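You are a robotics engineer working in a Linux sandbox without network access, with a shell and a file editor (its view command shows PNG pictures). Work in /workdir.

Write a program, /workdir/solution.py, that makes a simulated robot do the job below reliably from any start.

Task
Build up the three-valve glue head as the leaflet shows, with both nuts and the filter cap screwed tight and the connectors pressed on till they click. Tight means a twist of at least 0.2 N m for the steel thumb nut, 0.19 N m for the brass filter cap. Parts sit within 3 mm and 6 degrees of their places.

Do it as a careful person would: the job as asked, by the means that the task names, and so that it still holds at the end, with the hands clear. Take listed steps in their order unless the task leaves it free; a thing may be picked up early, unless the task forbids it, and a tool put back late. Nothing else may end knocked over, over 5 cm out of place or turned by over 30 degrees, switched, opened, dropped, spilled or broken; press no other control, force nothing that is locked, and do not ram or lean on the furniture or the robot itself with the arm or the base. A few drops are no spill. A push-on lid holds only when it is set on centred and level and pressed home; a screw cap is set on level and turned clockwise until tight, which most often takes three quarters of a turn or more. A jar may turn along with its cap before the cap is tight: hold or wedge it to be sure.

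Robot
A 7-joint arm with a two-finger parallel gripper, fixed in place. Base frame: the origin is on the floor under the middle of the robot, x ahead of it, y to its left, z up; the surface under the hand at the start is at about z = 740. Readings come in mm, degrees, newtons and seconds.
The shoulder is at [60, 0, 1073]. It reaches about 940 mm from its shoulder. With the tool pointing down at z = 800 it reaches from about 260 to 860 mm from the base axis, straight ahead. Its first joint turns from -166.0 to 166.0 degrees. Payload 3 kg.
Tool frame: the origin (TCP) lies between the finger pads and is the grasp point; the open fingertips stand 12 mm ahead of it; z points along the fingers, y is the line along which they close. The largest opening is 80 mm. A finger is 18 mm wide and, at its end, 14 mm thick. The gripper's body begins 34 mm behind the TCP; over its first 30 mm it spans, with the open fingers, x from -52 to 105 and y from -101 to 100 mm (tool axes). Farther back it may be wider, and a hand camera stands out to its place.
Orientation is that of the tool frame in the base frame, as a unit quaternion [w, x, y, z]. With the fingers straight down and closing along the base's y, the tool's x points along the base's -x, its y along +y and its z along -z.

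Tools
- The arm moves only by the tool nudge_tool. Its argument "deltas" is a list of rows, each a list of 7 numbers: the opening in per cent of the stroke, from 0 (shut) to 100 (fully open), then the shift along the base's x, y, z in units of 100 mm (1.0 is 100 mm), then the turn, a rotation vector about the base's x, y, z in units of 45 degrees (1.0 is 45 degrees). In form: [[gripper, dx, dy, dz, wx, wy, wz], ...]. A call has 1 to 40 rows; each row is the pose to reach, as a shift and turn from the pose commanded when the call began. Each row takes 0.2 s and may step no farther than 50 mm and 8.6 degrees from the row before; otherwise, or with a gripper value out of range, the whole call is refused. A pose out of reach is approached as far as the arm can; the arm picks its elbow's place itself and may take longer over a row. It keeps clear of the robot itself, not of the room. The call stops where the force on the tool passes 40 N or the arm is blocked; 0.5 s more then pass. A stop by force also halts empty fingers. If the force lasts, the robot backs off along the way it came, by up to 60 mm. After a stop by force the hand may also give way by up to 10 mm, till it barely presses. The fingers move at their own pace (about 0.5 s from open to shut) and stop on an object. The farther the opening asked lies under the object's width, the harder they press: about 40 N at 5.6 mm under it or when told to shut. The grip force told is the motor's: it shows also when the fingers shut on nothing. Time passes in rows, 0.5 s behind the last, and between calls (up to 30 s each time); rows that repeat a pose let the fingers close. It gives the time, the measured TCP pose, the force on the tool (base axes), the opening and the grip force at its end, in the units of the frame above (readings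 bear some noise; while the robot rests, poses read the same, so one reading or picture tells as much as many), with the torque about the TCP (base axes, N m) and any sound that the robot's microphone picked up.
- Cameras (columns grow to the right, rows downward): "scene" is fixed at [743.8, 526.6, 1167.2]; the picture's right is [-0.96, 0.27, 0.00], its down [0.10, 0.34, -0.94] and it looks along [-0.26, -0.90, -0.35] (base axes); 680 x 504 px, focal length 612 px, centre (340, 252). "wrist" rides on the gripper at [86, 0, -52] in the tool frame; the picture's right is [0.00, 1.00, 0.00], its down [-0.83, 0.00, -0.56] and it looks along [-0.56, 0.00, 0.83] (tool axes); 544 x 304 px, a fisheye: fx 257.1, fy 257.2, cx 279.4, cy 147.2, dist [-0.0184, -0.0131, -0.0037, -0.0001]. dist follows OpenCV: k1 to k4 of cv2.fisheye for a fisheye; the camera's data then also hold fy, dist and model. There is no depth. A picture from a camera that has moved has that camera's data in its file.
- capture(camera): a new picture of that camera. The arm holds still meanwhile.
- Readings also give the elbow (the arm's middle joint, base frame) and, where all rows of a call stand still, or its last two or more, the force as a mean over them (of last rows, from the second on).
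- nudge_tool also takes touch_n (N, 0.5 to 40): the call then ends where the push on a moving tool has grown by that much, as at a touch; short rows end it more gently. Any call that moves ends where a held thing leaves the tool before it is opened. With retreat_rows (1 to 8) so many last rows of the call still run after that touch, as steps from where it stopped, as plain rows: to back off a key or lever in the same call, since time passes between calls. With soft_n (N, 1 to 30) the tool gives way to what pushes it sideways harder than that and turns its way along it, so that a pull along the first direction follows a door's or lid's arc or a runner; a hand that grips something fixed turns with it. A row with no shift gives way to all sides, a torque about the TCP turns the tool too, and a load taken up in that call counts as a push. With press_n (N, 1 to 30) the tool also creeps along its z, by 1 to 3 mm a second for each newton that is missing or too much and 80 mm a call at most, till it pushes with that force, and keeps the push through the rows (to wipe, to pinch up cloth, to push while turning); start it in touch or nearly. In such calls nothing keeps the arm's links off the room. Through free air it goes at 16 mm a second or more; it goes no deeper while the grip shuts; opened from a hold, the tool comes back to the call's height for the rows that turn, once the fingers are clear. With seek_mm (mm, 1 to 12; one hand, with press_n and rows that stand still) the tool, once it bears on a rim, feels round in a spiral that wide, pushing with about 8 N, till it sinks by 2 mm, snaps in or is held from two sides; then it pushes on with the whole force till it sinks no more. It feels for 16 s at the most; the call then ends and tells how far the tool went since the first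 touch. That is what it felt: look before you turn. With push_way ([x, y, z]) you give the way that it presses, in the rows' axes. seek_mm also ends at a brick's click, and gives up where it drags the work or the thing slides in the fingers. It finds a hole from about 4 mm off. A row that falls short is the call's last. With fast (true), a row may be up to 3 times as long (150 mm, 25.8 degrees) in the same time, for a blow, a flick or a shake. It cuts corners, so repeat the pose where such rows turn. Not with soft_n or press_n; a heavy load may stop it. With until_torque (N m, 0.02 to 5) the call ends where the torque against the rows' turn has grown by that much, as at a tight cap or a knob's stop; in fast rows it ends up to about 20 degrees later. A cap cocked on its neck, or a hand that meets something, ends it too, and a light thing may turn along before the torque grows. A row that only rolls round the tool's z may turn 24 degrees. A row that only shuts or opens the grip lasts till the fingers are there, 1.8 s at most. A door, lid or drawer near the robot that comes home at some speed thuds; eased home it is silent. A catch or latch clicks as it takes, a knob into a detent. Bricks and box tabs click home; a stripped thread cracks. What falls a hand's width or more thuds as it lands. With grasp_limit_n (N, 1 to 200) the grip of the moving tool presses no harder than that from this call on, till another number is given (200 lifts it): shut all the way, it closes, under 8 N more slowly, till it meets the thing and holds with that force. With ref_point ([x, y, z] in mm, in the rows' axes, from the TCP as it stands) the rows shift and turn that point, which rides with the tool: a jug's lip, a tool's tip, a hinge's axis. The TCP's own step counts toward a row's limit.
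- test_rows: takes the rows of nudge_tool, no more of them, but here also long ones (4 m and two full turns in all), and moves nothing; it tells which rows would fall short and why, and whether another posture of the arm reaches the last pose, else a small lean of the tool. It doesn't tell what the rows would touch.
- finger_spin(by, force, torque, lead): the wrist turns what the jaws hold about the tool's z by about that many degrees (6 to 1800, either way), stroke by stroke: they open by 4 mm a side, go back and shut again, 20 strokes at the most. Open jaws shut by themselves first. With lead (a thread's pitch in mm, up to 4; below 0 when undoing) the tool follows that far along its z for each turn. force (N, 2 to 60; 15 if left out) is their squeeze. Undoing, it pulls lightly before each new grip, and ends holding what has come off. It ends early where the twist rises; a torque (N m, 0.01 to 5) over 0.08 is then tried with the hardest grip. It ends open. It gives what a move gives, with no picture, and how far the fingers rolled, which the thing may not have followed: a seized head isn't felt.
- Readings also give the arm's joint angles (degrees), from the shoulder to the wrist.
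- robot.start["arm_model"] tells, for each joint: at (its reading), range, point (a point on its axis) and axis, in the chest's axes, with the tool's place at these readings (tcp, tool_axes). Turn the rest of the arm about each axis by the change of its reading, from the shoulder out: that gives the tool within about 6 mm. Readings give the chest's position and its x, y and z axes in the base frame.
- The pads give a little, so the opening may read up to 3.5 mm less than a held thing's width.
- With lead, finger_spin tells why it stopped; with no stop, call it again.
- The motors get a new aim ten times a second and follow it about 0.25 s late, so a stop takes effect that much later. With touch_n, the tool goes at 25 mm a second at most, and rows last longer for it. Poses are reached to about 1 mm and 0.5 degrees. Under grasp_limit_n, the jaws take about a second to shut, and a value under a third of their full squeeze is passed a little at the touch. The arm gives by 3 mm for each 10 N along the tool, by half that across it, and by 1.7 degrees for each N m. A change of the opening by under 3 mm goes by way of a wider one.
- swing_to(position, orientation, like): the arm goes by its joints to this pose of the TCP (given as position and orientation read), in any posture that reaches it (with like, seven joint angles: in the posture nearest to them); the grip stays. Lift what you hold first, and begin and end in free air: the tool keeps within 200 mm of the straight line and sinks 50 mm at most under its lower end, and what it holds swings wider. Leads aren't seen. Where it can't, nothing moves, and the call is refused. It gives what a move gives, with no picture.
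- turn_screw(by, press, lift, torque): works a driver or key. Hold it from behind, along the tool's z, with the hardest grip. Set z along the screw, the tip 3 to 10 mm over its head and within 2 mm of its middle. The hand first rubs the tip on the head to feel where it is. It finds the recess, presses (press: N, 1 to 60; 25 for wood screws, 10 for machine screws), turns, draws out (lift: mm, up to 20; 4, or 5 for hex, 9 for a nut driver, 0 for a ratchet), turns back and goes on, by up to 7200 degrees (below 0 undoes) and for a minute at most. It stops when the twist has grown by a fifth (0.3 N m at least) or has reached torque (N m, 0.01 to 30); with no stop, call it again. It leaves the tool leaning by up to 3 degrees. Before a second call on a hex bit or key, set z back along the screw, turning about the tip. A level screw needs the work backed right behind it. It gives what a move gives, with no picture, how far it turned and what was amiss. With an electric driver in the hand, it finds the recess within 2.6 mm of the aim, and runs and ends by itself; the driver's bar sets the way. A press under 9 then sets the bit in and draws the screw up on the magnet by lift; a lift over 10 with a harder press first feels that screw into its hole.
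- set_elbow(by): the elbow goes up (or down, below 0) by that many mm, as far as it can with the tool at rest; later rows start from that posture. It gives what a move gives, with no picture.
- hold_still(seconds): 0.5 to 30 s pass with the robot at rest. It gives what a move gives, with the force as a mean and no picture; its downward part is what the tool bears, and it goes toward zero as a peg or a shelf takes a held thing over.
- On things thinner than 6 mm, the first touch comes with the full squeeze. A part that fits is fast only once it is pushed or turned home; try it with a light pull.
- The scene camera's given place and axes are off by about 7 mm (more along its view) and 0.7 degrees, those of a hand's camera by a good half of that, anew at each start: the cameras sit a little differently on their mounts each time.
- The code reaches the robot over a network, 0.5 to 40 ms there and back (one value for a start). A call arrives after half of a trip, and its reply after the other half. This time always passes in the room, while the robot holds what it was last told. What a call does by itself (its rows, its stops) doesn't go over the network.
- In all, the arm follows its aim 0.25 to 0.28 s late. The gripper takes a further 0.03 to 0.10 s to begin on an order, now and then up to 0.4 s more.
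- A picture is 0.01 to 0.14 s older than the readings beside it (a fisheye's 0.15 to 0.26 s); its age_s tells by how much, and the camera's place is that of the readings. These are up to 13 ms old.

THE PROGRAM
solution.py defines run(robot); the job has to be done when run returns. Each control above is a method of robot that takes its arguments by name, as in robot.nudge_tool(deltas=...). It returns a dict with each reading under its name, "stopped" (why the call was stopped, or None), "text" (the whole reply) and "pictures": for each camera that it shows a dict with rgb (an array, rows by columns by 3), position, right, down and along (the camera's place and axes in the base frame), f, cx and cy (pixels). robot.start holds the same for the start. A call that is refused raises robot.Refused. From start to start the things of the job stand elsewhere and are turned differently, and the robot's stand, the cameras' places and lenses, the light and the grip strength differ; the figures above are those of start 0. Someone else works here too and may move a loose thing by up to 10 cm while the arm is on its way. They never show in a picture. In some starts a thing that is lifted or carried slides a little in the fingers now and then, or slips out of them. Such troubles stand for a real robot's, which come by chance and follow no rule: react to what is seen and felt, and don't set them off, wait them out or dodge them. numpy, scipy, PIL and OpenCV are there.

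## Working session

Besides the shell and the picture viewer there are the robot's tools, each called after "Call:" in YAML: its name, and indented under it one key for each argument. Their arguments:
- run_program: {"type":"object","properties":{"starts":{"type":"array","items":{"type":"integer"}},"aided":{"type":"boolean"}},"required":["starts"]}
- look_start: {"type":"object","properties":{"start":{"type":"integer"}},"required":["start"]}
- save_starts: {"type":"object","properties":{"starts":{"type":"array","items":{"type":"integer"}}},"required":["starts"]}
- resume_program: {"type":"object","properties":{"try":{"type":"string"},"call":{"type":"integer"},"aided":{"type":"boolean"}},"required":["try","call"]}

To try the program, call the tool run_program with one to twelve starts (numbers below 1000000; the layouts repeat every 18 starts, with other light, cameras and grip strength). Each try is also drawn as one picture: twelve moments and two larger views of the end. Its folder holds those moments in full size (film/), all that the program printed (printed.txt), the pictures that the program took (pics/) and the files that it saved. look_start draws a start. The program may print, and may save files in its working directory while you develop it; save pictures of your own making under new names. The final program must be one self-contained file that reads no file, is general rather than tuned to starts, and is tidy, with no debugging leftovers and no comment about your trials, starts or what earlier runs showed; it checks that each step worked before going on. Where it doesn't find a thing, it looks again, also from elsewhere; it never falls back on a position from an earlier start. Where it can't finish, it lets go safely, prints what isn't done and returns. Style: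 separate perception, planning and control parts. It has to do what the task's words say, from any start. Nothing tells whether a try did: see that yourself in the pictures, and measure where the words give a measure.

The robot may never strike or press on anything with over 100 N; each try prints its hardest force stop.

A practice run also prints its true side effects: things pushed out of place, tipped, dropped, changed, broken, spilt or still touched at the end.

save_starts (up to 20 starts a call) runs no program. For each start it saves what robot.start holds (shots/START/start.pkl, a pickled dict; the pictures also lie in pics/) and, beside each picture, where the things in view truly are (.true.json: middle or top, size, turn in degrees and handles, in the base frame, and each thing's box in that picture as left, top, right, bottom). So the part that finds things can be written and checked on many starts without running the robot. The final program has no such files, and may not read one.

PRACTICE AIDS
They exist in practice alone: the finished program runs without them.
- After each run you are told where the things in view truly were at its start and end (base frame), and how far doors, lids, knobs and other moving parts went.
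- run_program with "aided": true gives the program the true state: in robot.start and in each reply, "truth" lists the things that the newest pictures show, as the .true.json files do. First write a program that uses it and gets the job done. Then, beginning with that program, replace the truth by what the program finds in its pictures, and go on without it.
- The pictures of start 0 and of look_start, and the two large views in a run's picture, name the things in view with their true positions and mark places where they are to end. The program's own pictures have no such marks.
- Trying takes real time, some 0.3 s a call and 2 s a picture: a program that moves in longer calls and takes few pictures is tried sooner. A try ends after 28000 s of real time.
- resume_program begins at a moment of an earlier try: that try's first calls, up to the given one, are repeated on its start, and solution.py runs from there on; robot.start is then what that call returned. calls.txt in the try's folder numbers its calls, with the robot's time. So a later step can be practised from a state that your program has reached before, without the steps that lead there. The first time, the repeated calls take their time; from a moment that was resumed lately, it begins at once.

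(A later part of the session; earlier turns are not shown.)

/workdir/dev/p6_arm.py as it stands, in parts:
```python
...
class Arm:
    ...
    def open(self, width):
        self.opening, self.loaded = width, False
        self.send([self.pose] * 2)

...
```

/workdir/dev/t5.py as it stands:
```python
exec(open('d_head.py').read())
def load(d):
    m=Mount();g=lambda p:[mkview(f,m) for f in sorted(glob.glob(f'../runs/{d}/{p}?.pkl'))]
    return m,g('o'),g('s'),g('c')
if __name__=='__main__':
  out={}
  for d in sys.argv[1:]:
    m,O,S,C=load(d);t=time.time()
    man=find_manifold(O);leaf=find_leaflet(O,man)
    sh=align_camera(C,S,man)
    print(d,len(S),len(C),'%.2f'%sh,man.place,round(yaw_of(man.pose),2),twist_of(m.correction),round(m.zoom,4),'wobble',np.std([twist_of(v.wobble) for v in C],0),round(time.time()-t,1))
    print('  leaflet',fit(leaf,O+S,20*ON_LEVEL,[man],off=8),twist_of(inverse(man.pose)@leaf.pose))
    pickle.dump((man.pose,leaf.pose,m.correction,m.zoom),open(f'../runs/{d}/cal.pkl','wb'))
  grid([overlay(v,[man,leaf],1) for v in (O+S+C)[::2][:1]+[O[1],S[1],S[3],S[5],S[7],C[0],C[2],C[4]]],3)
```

```bash
cd /workdir; cat dev/p4_bench.py dev/p5_plan.py
```

```text
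# ----------------------------------------------------------------------------------------------
# Perception: what stands where on the bench
# ----------------------------------------------------------------------------------------------

ON_LEVEL = np.array([1, 1, 0, 0, 0, 1.0])


def bench_bearing(view):
    """The direction in which the view shows the table top within the arm's reach, or None."""
    points = lattice(range(-700, 701, 20), range(-700, 701, 20), [TABLE])
    points = points[np.abs(np.hypot(points[:, 0], points[:, 1]) - 500) < 200]
    pixels = view.project(points)
    green = sample(view.maps['table'], pixels) * view.frames(pixels)
    return bearing(green @ points) if green.sum() > 100 else None


def find_manifold(views):
    """Seeks the manifold's bright top, then slides the whole shape along it, either way round, to fit the edges."""
    evidence = Evidence('deck', views, [])
    spots = evidence.hints(np.eye(4), 900, 900, TABLE + DECK, lambda p: abs(np.hypot(p[..., 0], p[..., 1]) - 580) < 280)
    best, found = 0.2, None
    for score, deck in evidence.matches(spots, [Rest('deck')], TABLE + DECK)[:4]:
        fit(deck, views, 10 * ON_LEVEL, off=10)
        middle = deck.shape.middle[0]
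        for slide, flip in itertools.product(range(-40, 41, 10), (0, 180)):
            body = Body('manifold', deck.pose @ shift(middle + slide) @ turn(Z, flip) @ shift(-middle, 0, -DECK))
            merit = fit(body, views, 10 * ON_LEVEL, off=8) ** 2 * (score + 0.3)
            if merit > best:
                best, found = merit, body
    return found


def align_camera(close, wide, manifold):
    """Learns how the camera sits, and the manifold's exact place, from close views all round it and wider ones.

    Gives the share of the manifold's outline that then lies on edges in the close views.
    """
    usable = []
    for view in close:
        trials = [Body('manifold', shift(*offset) @ manifold.pose) for offset in lattice(*[range(-18, 19, 9)] * 2, [0])]
        shares = [fit(body, [view], (8, 8, 4, 0.5, 0.5, 1.5), off=6) for body in trials]
        best = trials[int(np.argmax(shares))]
        if fit(best, [view], (8, 8, 4, 0.5, 0.5, 1.5)) > 0.45:
            view.wobble = inverse(view.pose) @ manifold.pose @ inverse(best.pose) @ view.pose
            usable.append(view)
    if len(usable) < 3:
        return 0.0
    calibrate(usable, [manifold], [15 * ON_LEVEL], spans=(2, 4, 3, 2))
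    calibrate(usable + wide, [manifold], [15 * ON_LEVEL], spans=(3, 2, 1.5))
    return fit(manifold, usable, 0 * ON_LEVEL, off=0)


def find_leaflet(views, manifold):
    """Seeks the leaflet behind the manifold by its lower border: paper on the inside of it, table on the outside."""
    def border(grow):
        half = LEAFLET_HALF_WIDTH + grow
        return np.vstack([lattice(np.linspace(-half, half, 15), [0], [-grow]), lattice((-half, half), [0], (20, 45, 70))])

    def votes_for(colour, grow, yaw):
        points = apply(manifold.pose, places[:, None] + apply(turn(Z, yaw) @ LEAFLET_LEAN, border(grow)))
        return np.array([sample(view.maps[colour] * view.free([manifold]), view.project(points),
                                border=cv2.BORDER_CONSTANT) for view in views])

    places = lattice(range(-300, 351, 8), range(100, 451, 6), [0])
    best, found = 0.5, None
    for yaw in np.arange(-24, 25, 2):
        votes = (votes_for('thing', -7, yaw) * votes_for('table', 7, yaw)).max(0).mean(1)
        if votes.max() > best:
            best, found = votes.max(), Body('leaflet', manifold.pose @ shift(*places[votes.argmax()]) @ turn(Z, yaw))
    return found if found and fit(found, views, 10 * ON_LEVEL, [manifold], off=8) > 0.3 else None


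def map_ground(views, frame, known):
    """Heights over the table, on a 5 mm grid in the frame, of the walls and of whatever else no known body explains.

    A room is convex, so there is no wall between the robot and the table top that was seen.
    Also gives where on that grid a part may lie.
    """
    pitch = 5
    size = np.array(Room.SIZE) // pitch
    cells = lattice(range(size[0]), range(size[1]), [0]) * pitch + (*Room.LOW + pitch / 2, 0)
    layers = [np.dstack([view.maps['table'], view.maps['thing']]) * view.free(known)[..., None] for view in views]

    def votes(height):
        points = apply(frame, cells + height * Z).reshape(*size, 3)
        return sum(sample(layer, view.project(points), border=cv2.BORDER_CONSTANT) > 0.6
                   for view, layer in zip(views, layers))

    def hull(spots):
        return cv2.fillConvexPoly(np.zeros(size, np.uint8), cv2.convexHull(np.int32(spots[:, ::-1])), 1) > 0

    green, other = np.moveaxis(votes(0), 2, 0)
    labels = ndimage.label(ndimage.binary_opening(green > 2 * other, iterations=3))[0]
    top = np.argwhere(labels == 1 + np.bincount(labels.ravel(), minlength=2)[1:].argmax())
    stand = (apply(inverse(frame), SHOULDER + 200 * spokes(12))[:, :2] - Room.LOW) / pitch
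    clutter = (other > 0) & hull(top)
    bulky = ndimage.binary_dilation(ndimage.binary_opening(clutter & (green == 0), iterations=7), iterations=5)
    ground = np.zeros(size)
    for seen, assumed, breadth in ((0, 30, 2), (30, 60, 2), (60, 120, 5), (120, 280, 7)):
        clutter = ndimage.binary_opening(clutter & (votes(seen)[..., 0] == 0), iterations=breadth)
        ground[clutter] = assumed
    ground[~hull(np.vstack([top, stand]))] = 1000
    return ground, hull(top) & ~bulky


def look_alikes(body):
    """The body, and poses of it that a rough match of silhouettes does not tell from its own."""
    moves = [np.eye(4)]
    if body.kind in ('bar', 'rack'):
        moves += [shift(x) for x in (-20, -10, 10, 20)]
    elif body.kind in PERIODS and tilt_of(body.pose) % 170 < 20:
        moves += [turn(Z, yaw) for yaw in (90, 180, 270)]
    return [Body(body.kind, body.pose @ move) for move in moves]


class Bench:
    """What is known of the things on the bench."""
    SEARCH_ORDER = ('bar', 'cap', 'tube', 'seal', 'rack', 'coil', 'connector', 'nut', 'filter', 'plunger')
    CONVINCING = 0.45

    def __init__(self, manifold, leaflet, views):
        self.manifold, self.leaflet = manifold, leaflet
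        self.loose, self.fitted = [], {}
        self.chart(views)

    @property
    def bodies(self):
        return [self.manifold, self.leaflet, *self.loose, *self.fitted.values()]

    def chart(self, views):
        self.ground, self.top = map_ground(views, self.manifold.pose, self.bodies)

    def room(self, without=None):
        return Room(self.manifold.pose, self.ground, [b for b in self.bodies if b is not without])

    def on_table(self, points):
        cells = (apply(inverse(self.manifold.pose), points)[..., :2] - Room.LOW) // 5
        cells = np.clip(cells.astype(int), 0, np.subtract(self.top.shape, 1))
        return self.top[cells[..., 0], cells[..., 1]]

    def of_kind(self, kind):
        return [b for b in self.loose if b.kind == kind]

    def missing(self, kind):
        count = len(PARTS[kind].seats) if kind in PARTS else 1
        return count - sum(b.kind == kind for b in self.bodies)

    def is_clear(self, body):
        """Whether the body's core lies outside all that is known."""
        core = (body.points + 2 * body.middle) / 3
        return all(other.shape.clearance(apply(inverse(other.pose), core)).min() > 0 for other in self.bodies)

    def candidates(self, kind, views, area, spins, level):
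        """Bodies of the kind that the views show in the area, each with its merit, the best first."""
        evidence = Evidence(kind, views, self.bodies)
        rests = [Rest(kind, spin) for spin in spins]
        spots = evidence.hints(*area, level + np.mean([rest.height for rest in rests]), self.on_table)
        tried, found = [], []
        for _, match in evidence.matches(spots, rests, level):
            same = any(np.linalg.norm(match.middle - b.middle) < 5 and abs(match.pose[2] - b.pose[2]).max() < 0.1
                       for b in tried)
            if not same and len(tried) < 3 * len(rests) + 3 * self.missing(kind):
                tried.append(match)
                for body in look_alikes(match):
                    share = fit(body, views, (5, 5, 0, 0, 0, 10), self.bodies, off=4)
                    if share > 0.3:
                        found.append((share * (evidence.likeness(body) + 0.3), body))
        return sorted(found, key=lambda entry: -entry[0])

    def search(self, views, area, tumbled=False):
        """Adds the missing things that the views show in the area (a frame and two half widths)."""
        for kind in self.SEARCH_ORDER:
            if kind == 'plunger':
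                self.stock_rack(views)
            spins = [np.eye(4)] * (kind != 'plunger') + list(PARTS[kind].lies if tumbled and kind in PARTS else [])
            if self.missing(kind) and spins:
                for merit, body in self.candidates(kind, views, area, spins, TABLE):
                    if merit > self.CONVINCING and self.missing(kind) and self.is_clear(body):
                        body.merit = merit
                        self.loose.append(body)

    def stock_rack(self, views):
        for rack, slot in itertools.product(self.of_kind('rack'), RACK_SLOTS):
            body = Body('plunger', rack.pose @ slot)
            if self.missing('plunger') and all(distance(b.pose, body.pose) > 10 for b in self.of_kind('plunger')):
                body.merit = fit(body, views, ON_LEVEL, self.bodies, off=2)
                if body.merit > 0.4:
                    self.loose.append(body)

# ----------------------------------------------------------------------------------------------
# Planning: reach, room, routes and grasps
# ----------------------------------------------------------------------------------------------

SHOULDER = np.array([60.0, 0.0, 1073.0])
UPPER_ARM, FOREARM, WRIST_BACK, WRIST_ASIDE = 326.6, 392.8, 207.0, 88.0
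DOWN = np.diag([-1.0, 1.0, -1.0, 1.0])
ROLL_RANGE = (-190.0, 100.0)
WRIST_BALL = 72 * unit(lattice((-2, -1, 0, 1, 2), (-2, -1, 0, 1, 2), (-2, -1)))


def stance_of(pose):
    """A tool pose as six numbers: its place, its lean from straight down and its roll, as the last joint counts it."""
    along = pose[:3, 2]
    lean = unit([along[1], -along[0], 0]) * angle_between(along, -Z)
    roll = bearing(pose[:3, 3] - SHOULDER) - yaw_of(turn(lean, -1) @ pose @ DOWN)
    return np.r_[pose[:3, 3], lean[:2], wrap(roll + 45) - 45]


def pose_of(stance):
    yaw = bearing(stance[:3] - SHOULDER) - stance[5]
    return shift(*stance[:3]) @ turn([*stance[3:5], 0], 1) @ turn(Z, yaw) @ DOWN


def wrist_of(pose):
    along = pose[:3, 2]
    flange = pose[:3, 3] - WRIST_BACK * along
    out = (flange - SHOULDER) * (1, 1, 0)
    return flange - WRIST_ASIDE * unit(out - (out @ along) * along)


def strain(pose):
    """How awkward a tool pose is for the arm: 0 at ease, infinite out of reach."""
    line = wrist_of(pose) - SHOULDER
    stretch, aside = np.linalg.norm(line), np.hypot(*line[:2])
    if stretch > UPPER_ARM + FOREARM - 8 or aside < 170:
        return np.inf
    roll = stance_of(pose)[5]
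    dip = np.arccos(np.clip((stretch ** 2 + FOREARM ** 2 - UPPER_ARM ** 2) / (2 * stretch * FOREARM), -1, 1))
    pitch = bearing([pose[:2, 2] @ line[:2] / aside, pose[2, 2]])
    bend = bearing([aside, line[2]]) - np.degrees(dip) - 12 - pitch
    if bend < -15 or not ROLL_RANGE[0] < roll < ROLL_RANGE[1]:
        return np.inf
    return max(0, stretch - 690) / 2 + max(0, 15 - bend) / 2 + max(0, abs(roll + 45) - 115) / 4


class Room:
    """The heights of all that stands on and round the bench, as a map in the manifold's frame with 1 mm cells."""
    LOW, SIZE = np.array([-800, -700]), (1600, 1300)
    MARGINS = {6: 0.0, 4: 4.0, 2: 16.0, 1: 30.0, 0: 45.0}
    TRAVEL_MARGIN, TALLEST_LOOSE = 10, 50.0

    def __init__(self, frame, ground, bodies):
        self.frame, self.back = frame, inverse(frame)
        self.heights = cv2.resize(np.float32(ground), self.SIZE[::-1], interpolation=cv2.INTER_NEAREST)
        self.layers = {}
        for body in bodies:
            for solid in body.shape.solids:
                self.stamp(solid, self.back @ body.pose)

    def stamp(self, solid, pose):
        corners = apply(pose, solid.corners)
        spots = corners[:, :2] - self.LOW
        low = np.clip(np.floor(spots.min(0)).astype(int), 0, np.subtract(self.SIZE, 1))
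        high = np.clip(np.ceil(spots.max(0)).astype(int) + 1, low + 1, self.SIZE)
        inside = np.zeros(high - low, np.uint8)
        cv2.fillConvexPoly(inside, cv2.convexHull(np.int32((spots - low)[:, ::-1] * 16)), 1, cv2.LINE_8, 4)
        x, y = np.ogrid[low[0]:high[0], low[1]:high[1]]
        roof = np.full(inside.shape, corners[:, 2].max())
        for plane in solid.planes:
            normal = pose[:3, :3] @ plane[:3]
            if normal[2] > 0.3:
                offset = plane[3] + normal @ (pose[:3, 3] - (*self.LOW, 0))
                roof = np.minimum(roof, (offset - normal[0] * x - normal[1] * y) / normal[2])
        patch = self.heights[low[0]:high[0], low[1]:high[1]]
        np.maximum(patch, roof * inside, out=patch)

    def grown(self, margin):
        if margin not in self.layers:
            disc = cv2.getStructuringElement(cv2.MORPH_ELLIPSE, (2 * margin + 1,) * 2)
            self.layers[margin] = cv2.dilate(self.heights, disc)
        return self.layers[margin]

    def cloud(self, pose, points):
        """The map cells and the heights of points that ride with the tool, and of the arm's wrist."""
        local = np.vstack([apply(self.back @ pose, points), apply(self.back, wrist_of(pose) + WRIST_BALL)])
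        cells = np.clip((local[:, :2] - self.LOW + 0.5).astype(int), 0, np.subtract(self.SIZE, 1))
        return tuple(cells.T), local[:, 2]

    def cramp(self, pose, points):
        """A cost that grows as the way straight down to the pose gets narrow; infinite where it is blocked."""
        cells, heights = self.cloud(pose, points)
        cost = np.inf
        for margin in sorted(self.MARGINS):
            if (self.grown(margin)[cells] > heights).any():
                break
            cost = self.MARGINS[margin]
        return cost

    def safe_height(self, pose, points):
        """The least height of the tool at which it can travel there, also over a part that was moved unseen."""
        cells, heights = self.cloud(pose, points)
        under = np.maximum(self.grown(self.TRAVEL_MARGIN)[cells], self.TALLEST_LOOSE)
        return pose[2, 3] + (under - heights).max() + self.TRAVEL_MARGIN

    def clearings(self, area, near):
        """Spots within the area (points that span it) with much room round them and at an easy reach; best first."""
        room = cv2.distanceTransform(np.uint8(self.heights[::5, ::5] < 2), cv2.DIST_L2, 5) * 5
        inside = np.zeros(room.shape, np.uint8)
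        cv2.fillConvexPoly(inside, cv2.convexHull(np.int32((apply(self.back, area)[:, 1::-1] - self.LOW[::-1]) / 5)), 1)
        cells = np.argwhere((inside > 0) & (room > 40))
        spots = apply(self.frame, np.c_[cells * 5 + self.LOW, np.zeros(len(cells))])
        reach = np.hypot(*(spots - SHOULDER)[:, :2].T)
        merit = (np.minimum(room[tuple(cells.T)], 140) - 0.5 * np.maximum(0, np.abs(reach - 520) - 90)
                 - 0.04 * np.linalg.norm(spots - near, axis=1))
        chosen = []
        while len(chosen) < 4 and merit.max(initial=-np.inf) > -np.inf:
            chosen.append(spots[merit.argmax()])
            merit[np.linalg.norm(spots - chosen[-1], axis=1) < 70] = -np.inf
        return chosen


def route(start, goal, room, points):
    """Legs from start to goal: straight up, across no higher than need be, straight down. None if there is no way."""
    a, b = stance_of(start), stance_of(goal)
    length = np.hypot(*(b - a)[:2]) + 2 * (abs(b[5] - a[5]) + 2 * np.hypot(*(b - a)[3:5]))
    if length < 6:
        return [[start, goal]]
    along = np.linspace(0, length, int(length / 10) + 2)
    for pull in (0, 80, 160, 260):
        stances = a + np.outer(along / length, b - a)
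        inward = unit((SHOULDER - stances[:, :3]) * (1, 1, 0))
        stances[:, :3] += inward * pull * np.sin(np.pi * along / length)[:, None]
        needs = np.array([room.safe_height(pose_of(s), points) for s in stances])
        slope = 0.7 * np.maximum(0, np.abs(along - along[:, None]) - 25)
        stances[:, 2] = np.maximum(stances[:, 2], (needs - slope).max(1))
        across = [pose_of(s) for s in stances]
        if stances[:, 2].max() < TABLE + 520 and all(np.isfinite(strain(p)) for p in across[2:-2]):
            return [[start, across[0]], across, [across[-1], goal]]
    return None


def outlook(camera, target, span, roll, pitch):
    """The tool pose from which the hand camera sees the target from so far off, clear of the fingers.

    camera: its pose in the tool frame. pitch: how far the hand tips to make it look more steeply down.
    """
    pose = turn(Z, bearing(target - SHOULDER) - roll) @ turn(Y, pitch) @ DOWN
    return shift(*target - apply(pose @ camera, span * unit([0, -0.08, 1]))) @ pose
```

```bash
cd /workdir; cat dev/p6_arm.py dev/x_survey.py dev/d_head.py dev/t7.py
```

```text
# ----------------------------------------------------------------------------------------------
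# Control: moving the arm
# ----------------------------------------------------------------------------------------------


class Trouble(Exception):
    """A step that did not work out."""


class Slip(Trouble):
    """The part has left the fingers."""


def paced(poses, step, angle=8.0):
    """Rows along the poses (the first is where the tool is), none longer than step or turning more than angle."""
    gaps = [np.linalg.norm(gap(a, b), axis=1) for a, b in zip(poses, poses[1:])]
    clock = np.r_[0, np.cumsum([max(move / step, spin / angle) + 1e-6 for move, spin in gaps])]
    marks = np.interp(np.linspace(0, clock[-1], int(clock[-1]) + 2)[1:], clock, np.arange(len(poses)))
    firsts = np.minimum(marks.astype(int), len(poses) - 2)
    return [between(poses[k], poses[k + 1], mark - k) for k, mark in zip(firsts, marks)]


class Arm:
    """The arm, the gripper and the hand camera. Moves are reckoned from the pose as it was last read."""
    COMPLIANCE = np.array([0.15, 0.15, 0.3])

    def __init__(self, robot):
        self.robot = robot
        self.reading = robot.start
        self.opening = self.width
        self.mount = Mount()
        self.camera = inverse(self.pose) @ View(robot.start['pictures']['wrist']).told
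        self.loaded = False

    @property
    def pose(self):
        w, x, y, z = self.reading['orientation']
        pose = shift(*self.reading['position'])
        pose[:3, :3] = Rotation.from_quat([x, y, z, w]).as_matrix()
        return pose

    @property
    def width(self):
        return float(self.reading['width'])

    @property
    def force(self):
        return np.array(self.reading.get('mean force', self.reading['wrist_force']), float)

    @property
    def heard(self):
        return str(self.reading.get('heard') or '')

    def rows(self, start, poses):
        grip = float(np.clip(self.opening / 0.8, 0, 100))
        return [[grip, *map(float, np.r_[move / 100, spin / 45])] for move, spin in (gap(start, p) for p in poses)]

    def send(self, poses, **options):
        """Runs the rows, in as many calls as they need. False if one was stopped."""
        start = self.pose
        while poses:
            turned = np.cumsum([np.linalg.norm(gap(a, b)[1]) for a, b in zip([start, *poses], poses[:40])])
            count = max(1, np.count_nonzero(turned < 170))
            self.reading = self.robot.nudge_tool(deltas=self.rows(start, poses[:count]), **options)
            if self.loaded and (self.width < 4 or 'left the tool' in str(self.reading['stopped'])):
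                raise Slip('the part slipped out of the fingers')
            if self.reading['stopped']:
                return False
            start, poses = poses[count - 1], poses[count:]
        return True

    def move(self, goal, step=20.0, rest=0, **options):
        return self.send(paced([self.pose, goal], step) + [goal] * rest, **options)

    def rise(self, height, step=15.0, **options):
        return self.move(shift(z=height) @ self.pose, step, **options)

    def reaches(self, poses):
        """Asks the robot whether it can run through the poses."""
        poses = paced([self.pose, *poses], 120, 30)
        return 'would fall short' not in self.robot.test_rows(deltas=self.rows(self.pose, poses[:40]))

    def follow(self, legs):
        """Runs the legs of a route, slowly on the way up and down, and comes to rest at their ends."""
        speeds = (15, 25 if self.loaded else 42, 15) if len(legs) == 3 else (15,)
        rows = []
        for leg, speed in zip(legs, speeds):
            if len(leg) > 2 or distance(*leg) > 1 or len(legs) == 1:
                rows += paced(leg, speed) + [leg[-1]]
        if not self.send(rows + rows[-1:]):
            raise Trouble(f'the arm was stopped on its way ({self.reading["stopped"]})')

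    def settle(self, goal, slack=0.45):
        """Takes out the small error with which a pose is reached."""
        for _ in range(6):
            move, spin = gap(self.pose, goal)
            if np.hypot(*move[:2]) < slack and abs(move[2]) < 2 * slack and np.linalg.norm(spin) < 0.7:
                return
            if not self.move(between(self.pose, goal, 0.85), 10, rest=1):
                return

    def unload(self, keep=0.0):
        """Gives way to the force on the tool, so that nothing springs when the fingers open. keep: a push to leave."""
        for _ in range(4):
            self.send([self.pose] * 3)
            excess = self.force - keep * Z
            if np.linalg.norm(excess) < 2:
                return
            axes = self.pose[:3, :3]
            self.move(shift(*0.8 * axes @ (self.COMPLIANCE * (excess @ axes))) @ self.pose, 3)

    def squeeze(self, force):
        self.opening = 0.0
        self.send([self.pose] * 2, grasp_limit_n=force)

    def open(self, width):
        self.opening, self.loaded = width, False
        self.send([self.pose] * 2)

    def look(self):
        reply = self.robot.capture(camera='wrist')
        return View(reply['pictures']['wrist'], self.mount, self.pose, self.width)
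exec(open('/workdir/dev/d_head.py').read())
def save(arm,name):
    r=arm.robot.capture(camera='wrist');pic=r['pictures']['wrist']
    pickle.dump(dict(pic=dict(pic),p=arm.pose[:3,3],R=arm.pose[:3,:3],width=arm.width,truth=r.get('truth')),open(name+'.pkl','wb'))
    return View(pic,arm.mount,arm.pose,arm.width)
def go(arm,goal,room):
    legs=route(arm.pose,goal,room,hand_points(round(arm.opening)))
    arm.follow(legs)
def vantage(arm,room,target,span,rolls,pitches):
    now=stance_of(arm.pose)[5];opts=[]
    for (i,roll),(j,pitch) in itertools.product(enumerate(rolls),enumerate(pitches)):
        p=outlook(arm.camera,target,span,roll,pitch)
        if np.isfinite(strain(p)) and room.safe_height(p,hand_points(round(arm.opening)))<=p[2,3]:
            opts.append((strain(p)+10*j+(i>1)*40+abs(roll-now)/6,roll,pitch,p))
    return min(opts,key=lambda o:o[0])[3] if opts else None
def run(robot):
    t0=time.time()
    arm=Arm(robot);az=bench_bearing(View(robot.start['pictures']['scene']))
    room=Room(shift(z=TABLE),np.zeros((2,2)),[])
    arm.opening=10;views=[]
    for k,pitch in enumerate((22,-12)):
        go(arm,turn(Z,az)@shift(450,0,1110)@turn(Y,pitch)@DOWN,room);views.append(save(arm,f'o{k}'))
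    man=find_manifold(views);leaf=find_leaflet(views,man)
    print(az,man.place,yaw_of(man.pose),twist_of(inverse(man.pose)@leaf.pose),time.time()-t0)
    room=Room(man.pose,map_ground(views,man.pose,[man,leaf]),[man,leaf])
    k=0
    for x,y in ((330,-150),(110,-150),(-110,-150),(-330,-150),(-330,120),(-110,120),(110,120),(330,120)):
        p=vantage(arm,room,apply(man.pose,(x,y,0)),300,(0,-180,-90,90),(25,12,0))
        if p is None: print('no view',x,y);continue
        go(arm,p,room);save(arm,f's{k}');k+=1
    for k,roll in enumerate((-180,-125,-70,-15,40,90)):
        p=vantage(arm,room,apply(man.pose,(32,0,DECK)),210,(roll,),(0,10,-10,20))
        if p is None: print('no view',roll);continue
        go(arm,p,room);save(arm,f'c{k}')
    print(time.time()-t0)
import pickle,glob,json,time,sys,os
for _f in ('p1_core','p2_kit','p3_view','p3b_find','p4_bench','p5_plan','p5b_grasp','p6_arm','p7_job'):
    if os.path.exists('/workdir/dev/%s.py'%_f): exec(compile(open('/workdir/dev/%s.py'%_f).read(),'/workdir/dev/%s.py'%_f,'exec'))
np.set_printoptions(precision=2,suppress=True,linewidth=200)
ZOOM_DOUBT=0.01; WOBBLE=[.15,.15,.15,.04,.04,.04]
def mkview(f,mount=None):
    r=pickle.load(open(f,'rb'));T=shift(*r['p']);T[:3,:3]=r['R']
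    v=View(r['pic'],mount,T,r['width']);v.name=f;v.truth=r.get('truth');return v
def overlay(view,bodies,sc=2,crop=None,others=None):
    im=cv2.resize(view.image.astype(np.uint8)[:,:,::-1],None,fx=sc,fy=sc,interpolation=cv2.INTER_CUBIC)
    for b in bodies:
        pts=match_edges(view,b,bodies if others is None else others,2)[0]
        if len(pts):
            for u in view.project(pts): cv2.circle(im,tuple(np.round(((u+.5)*sc-.5)*4).astype(int)),3 if sc>1.5 else 2,(0,0,255) if b.kind!='bar' else (0,255,255),-1,cv2.LINE_AA,2)
    if crop is not None:
        u=view.project(crop[0]);h=crop[1]
        im=cv2.copyMakeBorder(im,*[int(h*sc)]*4,cv2.BORDER_CONSTANT)
        x,y=np.round(np.clip(u,0,view.image.shape[1::-1])*sc).astype(int);im=im[y:y+2*int(h*sc),x:x+2*int(h*sc)]
    return im
def grid(ims,cols,out='/workdir/view/m.png'):
    h=max(i.shape[0] for i in ims); w=max(i.shape[1] for i in ims)
    m=np.zeros(((len(ims)+cols-1)//cols*h,cols*w,3),np.uint8)
    for k,i in enumerate(ims): m[k//cols*h:k//cols*h+i.shape[0],k%cols*w:k%cols*w+i.shape[1]]=i
    cv2.imwrite(out,m)
exec(open('t6.py').read().split("if __name__")[0].replace(".split(\"if __name__\")[0])","[:open('t5.py').read().index('if __'+'name__')])") if 0 else open('t5.py').read().split("if __name__")[0])
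NAMES=dict(seal='seal',plunger='plunger',tube='tube',coil='coil',bar='bar',nut='nut',connector='connector',filter='screen',cap='cap',rack='rack')
def truths(views):
    out=[]
    for v in views:
        for t in v.truth or []:
            if not any(t['name']==o['name'] and np.linalg.norm(np.subtract(t['centre'],o['centre']))<5 for o in out): out.append(t)
    return out
def calibrated(d):
    m,O,S,C=load(d)
    if not os.path.exists(f'../runs/{d}/cal.pkl'):
        man=find_manifold(O);print('align',align_camera(C,S,man));pickle.dump((man.pose,None,m.correction,m.zoom),open(f'../runs/{d}/cal.pkl','wb'))
    mp,lp,m.correction,m.zoom=pickle.load(open(f'../runs/{d}/cal.pkl','rb'))
    man=Body('manifold',mp);return m,O,S,C,man,find_leaflet(O,man)
def picture(bench):
    im=np.uint8(np.clip(np.sqrt(bench.room().heights)*13,0,255));im=cv2.cvtColor(im,cv2.COLOR_GRAY2BGR)
    im[...,1]=np.maximum(im[...,1],60*cv2.resize(np.uint8(bench.top),Room.SIZE[::-1],interpolation=0))
    return cv2.resize(np.ascontiguousarray(im.transpose(1,0,2)[::-1]),None,fx=.3,fy=.3,interpolation=cv2.INTER_AREA)
if __name__=='__main__':
  ims=[]
  for d in sys.argv[1:]:
    t0=time.time();m,O,S,C,man,leaf=calibrated(d);T=truths(O+S+C);V=S+C
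    sh=fit(leaf,O+S,20*ON_LEVEL,[man],off=8)
    bench=Bench(man,leaf,O+S);bench.search(V,(man.pose,540,340));bench.chart(O+V)
    print(d,'leaf %.2f'%sh,twist_of(inverse(man.pose)@leaf.pose)[[0,1,5]],'missing',{k:bench.missing(k) for k in Bench.SEARCH_ORDER if bench.missing(k)},round(time.time()-t0,1),'s')
    txt=[];errs=[]
    for b in bench.loose:
        near=min(T,key=lambda t:np.linalg.norm((t['centre']-b.middle)[:2]));dd=(near['centre']-b.middle)[:2]
        ok=NAMES[b.kind] in near['name'] and np.hypot(*dd)<6
        if ok: errs.append(dd)
        dy=wrap(yaw_of(b.pose)-near['yaw'],PERIODS.get(b.kind,1e-6))
        txt.append('%s %.2f%s'%(b.kind[:4],b.merit,('(%.1f,%.0f)'%(np.hypot(*dd),dy) if np.hypot(*dd)>1.3 or abs(dy)>1.5 else '') if ok else '?'))
    print('  ',' '.join(txt),'err',np.mean(errs,0),np.std(errs,0))
    pickle.dump(dict(man=man.pose,leaf=leaf.pose,loose=[(b.kind,b.pose) for b in bench.loose],ground=bench.ground,top=bench.top),open(f'../runs/{d}/bench.pkl','wb'))
    ims.append(picture(bench))
  grid(ims,4)
```

View /workdir/start0/pics/000_scene.png

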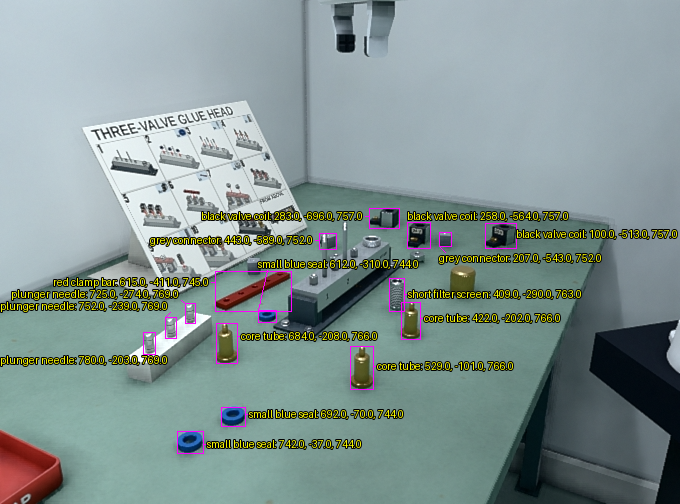

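```bash
cd /workdir; ls view | head -50; ls runs; ls shots | head -30; cat dev/t5.py | head -30; cat dev/x_arm.py
```

```text
leaf.png
m.png
m2.png
scenes0.png
scenes1.png
scenes2.png
wrists.png
002_start1
003_start0
004_start0
005_start0
006_start0
007_start0
008_start0
009_start0
010_start0
011_start0
012_start0
013_start0
014_start0
015_start0
016_start0
017_start18
017_start19
017_start20
017_start21
017_start22
017_start23
018_start0
019_start24
019_start25
019_start26
019_start27
0
1
10
11
12
13
14
15
16
17
2
3
4
5
6
7
8
9
exec(open('d_head.py').read())
def load(d):
    m=Mount();g=lambda p:[mkview(f,m) for f in sorted(glob.glob(f'../runs/{d}/{p}?.pkl'))]
    return m,g('o'),g('s'),g('c')
if __name__=='__main__':
  out={}
  for d in sys.argv[1:]:
    m,O,S,C=load(d);t=time.time()
    man=find_manifold(O);leaf=find_leaflet(O,man)
    sh=align_camera(C,S,man)
    print(d,len(S),len(C),'%.2f'%sh,man.place,round(yaw_of(man.pose),2),twist_of(m.correction),round(m.zoom,4),'wobble',np.std([twist_of(v.wobble) for v in C],0),round(time.time()-t,1))
    print('  leaflet',fit(leaf,O+S,20*ON_LEVEL,[man],off=8),twist_of(inverse(man.pose)@leaf.pose))
    pickle.dump((man.pose,leaf.pose,m.correction,m.zoom),open(f'../runs/{d}/cal.pkl','wb'))
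  grid([overlay(v,[man,leaf],1) for v in (O+S+C)[::2][:1]+[O[1],S[1],S[3],S[5],S[7],C[0],C[2],C[4]]],3)
DOWN = np.diag([-1.0, 1.0, -1.0, 1.0])
class Arm:
    def __init__(self, robot):
        self.robot = robot
        self.reading = robot.start
        self.aim = self.pose
        self.opening = float(self.reading['width'])
        self.verbose=False
    @property
    def pose(self):
        w, x, y, z = self.reading['orientation']
        pose = shift(*self.reading['position'])
        pose[:3, :3] = Rotation.from_quat([x, y, z, w]).as_matrix()
        return pose
    @property
    def width(self): return float(self.reading['width'])
    def send(self, poses, **options):
        rows = []
        for pose in poses:
            move, spin = gap(self.aim, pose)
            rows.append([float(v) for v in (np.clip(self.opening / 0.8,0,100), *move / 100, *spin / 45)])
        self.reading = self.robot.nudge_tool(deltas=rows, **options)
        self.aim = self.pose@shift(*-(np.array(self.reading['wrist_force'])@self.pose[:3,:3])*(.15,.15,.3)) if self.reading['stopped'] or 'press_n' in options or 'soft_n' in options else poses[-1]
        return not self.reading['stopped']
    def line(self, start, goal, step=45.0, angle=8.0):
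        move, spin = gap(start, goal)
        count = int(max(1, np.ceil(np.linalg.norm(move) / step), np.ceil(np.linalg.norm(spin) / angle)))
        return [between(start, goal, k / count) for k in range(1, count + 1)]
    def move(self, *goals, step=45.0, angle=8.0, rest=0, **options):
        poses=[self.aim]
        for g in goals: poses+=self.line(poses[-1],g,step,angle)
        poses=poses[1:]+[poses[-1]]*rest
        for k in range(0,len(poses),20 if len(poses)>40 else 40):
            if not self.send(poses[k:k+(20 if len(poses)>40 else 40)],**options): 
                print('  STOP',self.reading['stopped']);return False
        return True
    def grip(self,opening,rows=1,**options):
        self.opening=opening
        return self.send([self.aim]*rows,**options)
    def view(self,mount,name=None):
        pic=self.robot.capture(camera='wrist')['pictures']['wrist']
        if name:
            import pickle
            pickle.dump(dict(pic=dict(pic),p=self.pose[:3,3],R=self.pose[:3,:3],width=self.width,joints=self.reading['joint angles']),open(name+'.pkl','wb'))
            cv2.imwrite(name+'.png',pic['rgb'][:,:,::-1])
        return View(pic,mount,self.pose,self.width)
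    def say(self,tag,frame=np.eye(4)):
        r=self.reading
        print(tag,'p',apply(inverse(frame),r['position']).round(1),'F',r['wrist_force'],'T',r['torque'],'w',r['width'],'ff',r['finger_force'],'t',r['t'],'|',' / '.join(l for l in r['text'].split('\n') if not l.startswith(('t:','position','orientation','wrist_force','torque','width','finger_force','joint','elbow','chest','truth')))[:400])
```

View /workdir/view/leaf.png

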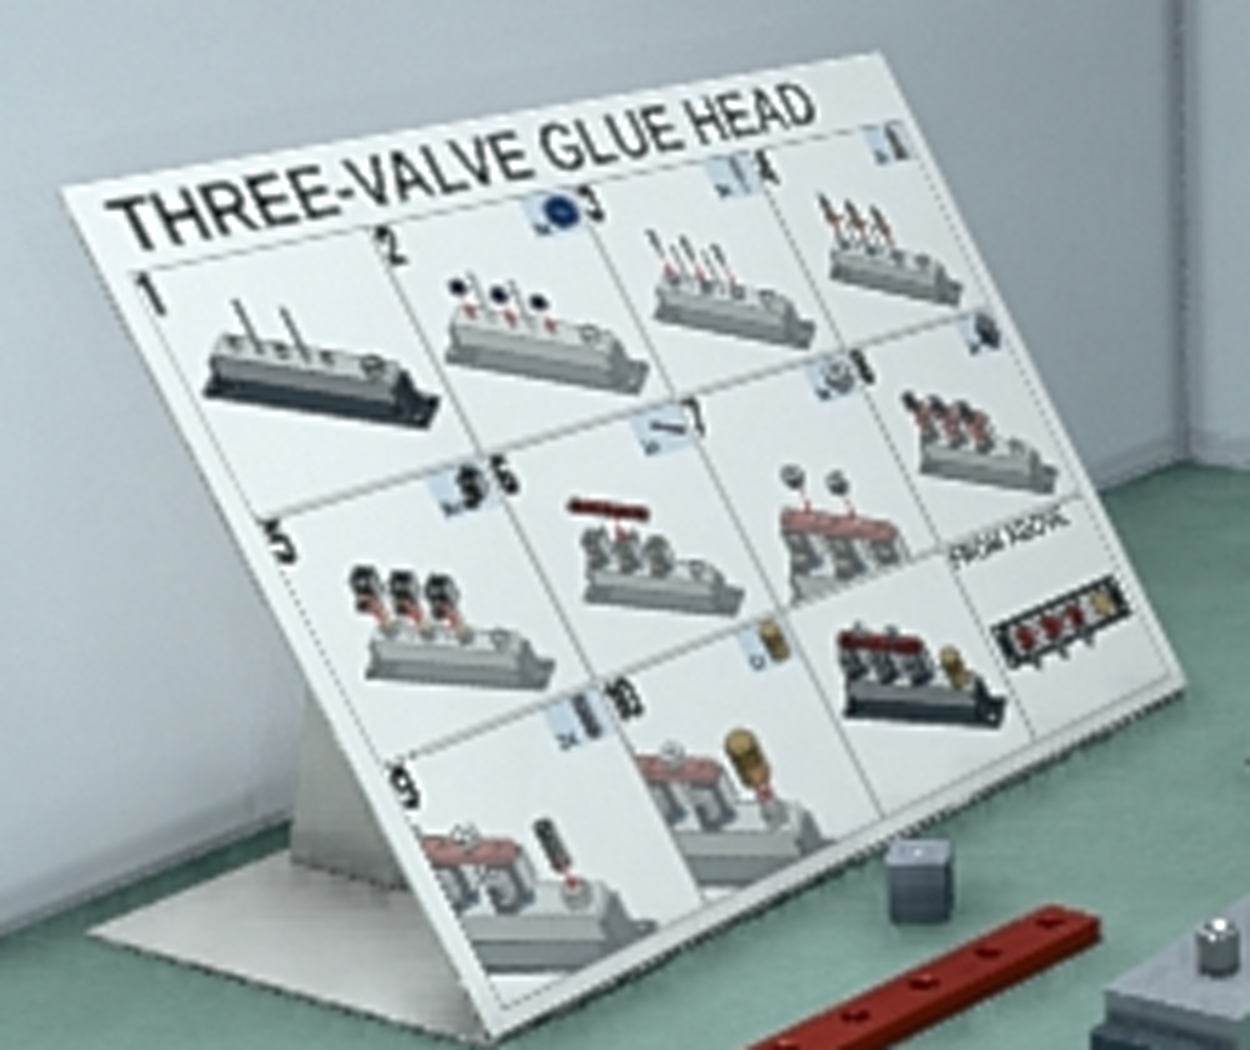

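```bash
cd /workdir; python3 - <<'E'
import json,glob,collections
c=collections.Counter()
for f in glob.glob('shots/*/pics/*.true.json'):
    d=json.load(open(f))
    L=d if isinstance(d,list) else d.get('things',d)
    for t in L: c[(t['name'],tuple(t.get('size',())))]+=1
for k,v in sorted(c.items()): print(k,v)
print(L[0])
E
ls runs/019_start24; tail -40 runs/019_start24/printed.txt; ls runs/014_start0; tail -60 runs/014_start0/printed.txt | cut -c1-330
```

```text
('black valve coil', (34.0, 60.0, 34.0)) 108
('core tube', (28.0, 28.0, 51.0)) 108
('grey connector', (22.0, 32.0, 24.0)) 72
('plunger needle', (12.0, 12.0, 50.0)) 108
('red clamp bar', (158.0, 24.0, 10.0)) 36
('short filter screen', (22.0, 22.0, 46.0)) 36
('small blue seal', (26.0, 26.0, 8.0)) 108
{'name': 'small blue seal', 'centre': [437.0, 780.0, 744.0], 'size': [26.0, 26.0, 8.0], 'yaw': -89.0, 'tilt': 0, 'foot_top_z': [740.0, 748.0], 'box': [135, 345, 154, 358]}
bench.pkl
c0.pkl
c1.pkl
c2.pkl
c3.pkl
c4.pkl
c5.pkl
cal.pkl
calls.txt
film
film.png
o0.pkl
o1.pkl
pics
printed.txt
s0.pkl
s1.pkl
s2.pkl
s3.pkl
s4.pkl
s5.pkl
s6.pkl
s7.pkl
solution.py
1.5344672263064913 [587.18 112.41 740.  ] -90.19820849721945 [137.02 234.05   1.15  -0.    -0.     4.36] 14.934103727340698
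39.1549756526947
calls.txt
film
film.png
nut0_after.pkl
nut0_after.png
nut0_hover.pkl
nut0_hover.png
nut1_after.pkl
nut1_after.png
nut1_hover.pkl
nut1_hover.png
pics
printed.txt
solution.py
-130.6
  tighten p [-31.5   0.4 135.4] F [-2.8, 0.8, 2.2] T [0.03, 0.18, 0.26] w 25.3 ff 39.9 t 477.2 | mean force: [-4.19, 0.86, 3.19]
-123.4
  tighten p [-31.6   0.2 135.3] F [-2.8, -0.8, 1.7] T [-0.04, -0.03, 0.33] w 25.4 ff 39.7 t 479.7 | mean force: [-4.29, -0.47, 3.2]
-115.6
  tighten p [-31.5   0.2 135.1] F [-3.3, -2.7, 0.1] T [-0.1, -0.08, 0.26] w 25.7 ff 39.7 t 481.9 | mean force: [-3.94, -1.48, 0.98]
-107.7
  tighten p [-31.8  -0.3 135. ] F [-2.7, -1.4, 0.1] T [0.05, 0.22, 0.06] w 25.7 ff 40.3 t 483.6 | mean force: [-4.11, -0.74, 0.89]
-100.0
  tighten p [-31.6  -0.3 134.9] F [-3.2, 0.5, 0.8] T [0.06, 0.13, 0.14] w 25.2 ff 39.2 t 485.3 | mean force: [-2.97, 1.32, 1.08]
-92.6
  tighten p [-32.3  -0.3 134.8] F [-2.1, -0.2, -0.6] T [0.03, 0.07, 0.22] w 25.4 ff 39.7 t 487.9 | mean force: [-3.92, 0.98, 1.02]
-85.1
  tighten p [-32.9  -0.3 135. ] F [0.7, 2.6, -0.3] T [-0.13, -0.12, 0.26] w 25.7 ff 40.1 t 490.4 | mean force: [-0.75, 2.12, 0.21]
-78.0
  tighten p [-32.2  -0.3 135. ] F [-2.4, -0.9, 1.0] T [-0.09, -0.09, 0.12] w 25.5 ff 40.1 t 492.1 | mean force: [-3.36, 1.19, 2.44]
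-69.9
== nut 1
settle (5, array([ 0.43,  0.12, -0.5 ]))
gripped p [ 448.1 -501.8   18. ] F [-0.1, 0.4, -0.5] T [0.02, -0.01, 0.02] w 25.2 ff 39.8 t 506.9 | mean force: [-0.08, -0.01, -0.14]
lifted p [ 447.3 -502.4  816.8] F [0.1, -0.9, -0.8] T [-0.01, -0.02, -0.03] w 25.2 ff 40.3 t 508.9 | mean force: [0.08, 0.21, -0.12]
settle (2, array([-0.16, -0.36, -0.9 ]))
down p [ 32.9  -0.6 139.2] F [-2.0, -0.8, 6.0] T [0.01, 0.06, -0.02] w 25.3 ff 40.2 t 516.6 | 
   part at [ 0.1   0.42 -0.1  -0.23  0.12  0.09]
  turn p [ 32.9  -0.3 138.4] F [1.4, 0.6, 6.2] T [0.0, -0.01, -0.04] w 26.2 ff 17.9 t 520.2 | 
  turn p [ 32.2  -0.4 137.9] F [-1.8, 2.0, 1.9] T [0.01, 0.05, -0.02] w 25.7 ff 11.8 t 531.6 | 
  turn p [ 33.2  -0.2 136.1] F [-3.7, -1.8, 0.8] T [0.0, -0.08, 0.02] w 25.7 ff 12.3 t 542.9 | 
  turn p [ 32.9  -0.3 136.2] F [-4.2, 1.0, 1.4] T [-0.04, -0.03, 0.03] w 25.7 ff 12.8 t 555.0 | 
  turn p [ 32.7  -0.5 133. ] F [0.9, 2.6, 0.1] T [-0.02, -0.01, 0.01] w 26.0 ff 11.7 t 566.5 | 
  turn p [ 32.8  -0.5 135.2] F [-0.4, -1.9, 3.4] T [-0.03, 0.03, -0.04] w 25.8 ff 11.6 t 577.4 | 
  turn p [ 33.1  -0.3 133.3] F [-3.0, 0.6, 0.7] T [0.03, 0.0, -0.05] w 26.0 ff 11.8 t 588.3 | 
  turn p [ 32.4  -0.5 131.8] F [-3.2, 2.2, 2.3] T [-0.02, 0.01, -0.03] w 26.0 ff 12.3 t 599.1 | 
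  turn p [ 32.9  -0.4 131.3] F [3.0, 2.5, -0.1] T [0.02, 0.04, -0.03] w 25.9 ff 11.9 t 610.7 | 
  turn p [ 33.9  -1.1 131.1] F [1.1, -0.9, 0.3] T [0.02, 0.02, -0.02] w 26.0 ff 12.3 t 620.3 | stopped in row 8: the torque grew by the amount asked; the commanded pose is now the measured one
run down 2068.8 64.6 s
  tighten p [ 32.9  -0.  129.9] F [-3.6, -0.9, 2.1] T [0.05, 0.11, 0.24] w 25.6 ff 40.0 t 629.6 | mean force: [-5.05, 0.04, 2.86]
-154.0
  tighten p [ 33.    0.2 129.7] F [-1.9, 1.0, 2.2] T [-0.05, -0.03, 0.22] w 25.6 ff 40.1 t 632.5 | mean force: [-1.34, -0.16, 2.79]
-146.6
  tighten p [ 33.6   0.7 129.7] F [-3.1, -0.1, 2.6] T [0.02, 0.16, 0.18] w 26.1 ff 40.5 t 634.7 | mean force: [-3.28, -0.16, 3.14]
-139.3
  tighten p [ 33.2   0.1 129.7] F [-4.0, -2.3, 1.0] T [0.01, -0.19, 0.14] w 26.1 ff 40.8 t 636.4 | mean force: [-3.44, -2.07, 1.27]
-131.3
  tighten p [ 33.3   0.  129.8] F [-2.9, -1.0, 0.9] T [0.02, -0.07, -0.03] w 25.5 ff 40.6 t 638.1 | mean force: [-3.73, -1.61, 0.95]
-123.5
  tighten p [ 33.2  -0.1 129.7] F [-1.8, 0.3, 0.3] T [-0.09, -0.22, 0.03] w 25.6 ff 39.7 t 639.8 | stopped in row 4: the torque grew by the amount asked; the commanded pose is now the measured one
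-117.8
  tighten p [ 33.1  -0.2 129.7] F [-2.3, 0.2, 1.2] T [-0.07, -0.09, -0.07] w 25.6 ff 39.5 t 640.8 | stopped in row 3: the torque grew by the amount asked; the commanded pose is now the measured one
-117.2
  tighten p [ 33.2  -0.1 129.7] F [0.7, -0.4, -0.3] T [0.01, 0.06, 0.01] w 25.5 ff 39.8 t 641.7 | stopped in row 3: the torque grew by the amount asked; the commanded pose is now the measured one
-116.6
  tighten p [ 33.2  -0.1 129.7] F [0.3, -0.8, -0.4] T [-0.13, -0.2, 0.12] w 25.5 ff 40.0 t 642.7 | stopped in row 3: the torque grew by the amount asked; the commanded pose is now the measured one
-116.1
  tighten p [ 33.2  -0.2 129.7] F [-1.3, 0.3, 1.6] T [0.07, 0.1, -0.01] w 25.5 ff 40.0 t 643.6 | stopped in row 2: the torque grew by the amount asked; the commanded pose is now the measured one
-116.0
  tighten p [ 33.3  -0.1 129.7] F [1.7, -1.2, 0.1] T [0.06, 0.08, -0.02] w 25.5 ff 39.8 t 644.5 | stopped in row 3: the torque grew by the amount asked; the commanded pose is now the measured one
-115.3
  tighten p [ 33.3  -0.1 129.6] F [-0.7, 0.1, 0.1] T [-0.05, -0.06, 0.01] w 25.5 ff 40.4 t 645.5 | stopped in row 3: the torque grew by the amount asked; the commanded pose is now the measured one
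-114.7
[{'name': 'steel thumb nut', 'centre': [473.0, -361.0, 861.0], 'size': [27.0, 27.0, 15.0], 'yaw': 33.0, 'tilt': 0, 'foot_top_z': [854.0, 869.0]}, {'name': 'steel thumb nut', 'centre': [519.0, -315.0, 861.0], 'size': [27.0, 27.0, 15.0], 'yaw': 35.0, 'tilt': 0, 'foot_top_z': [854.0, 869.0]}]
```

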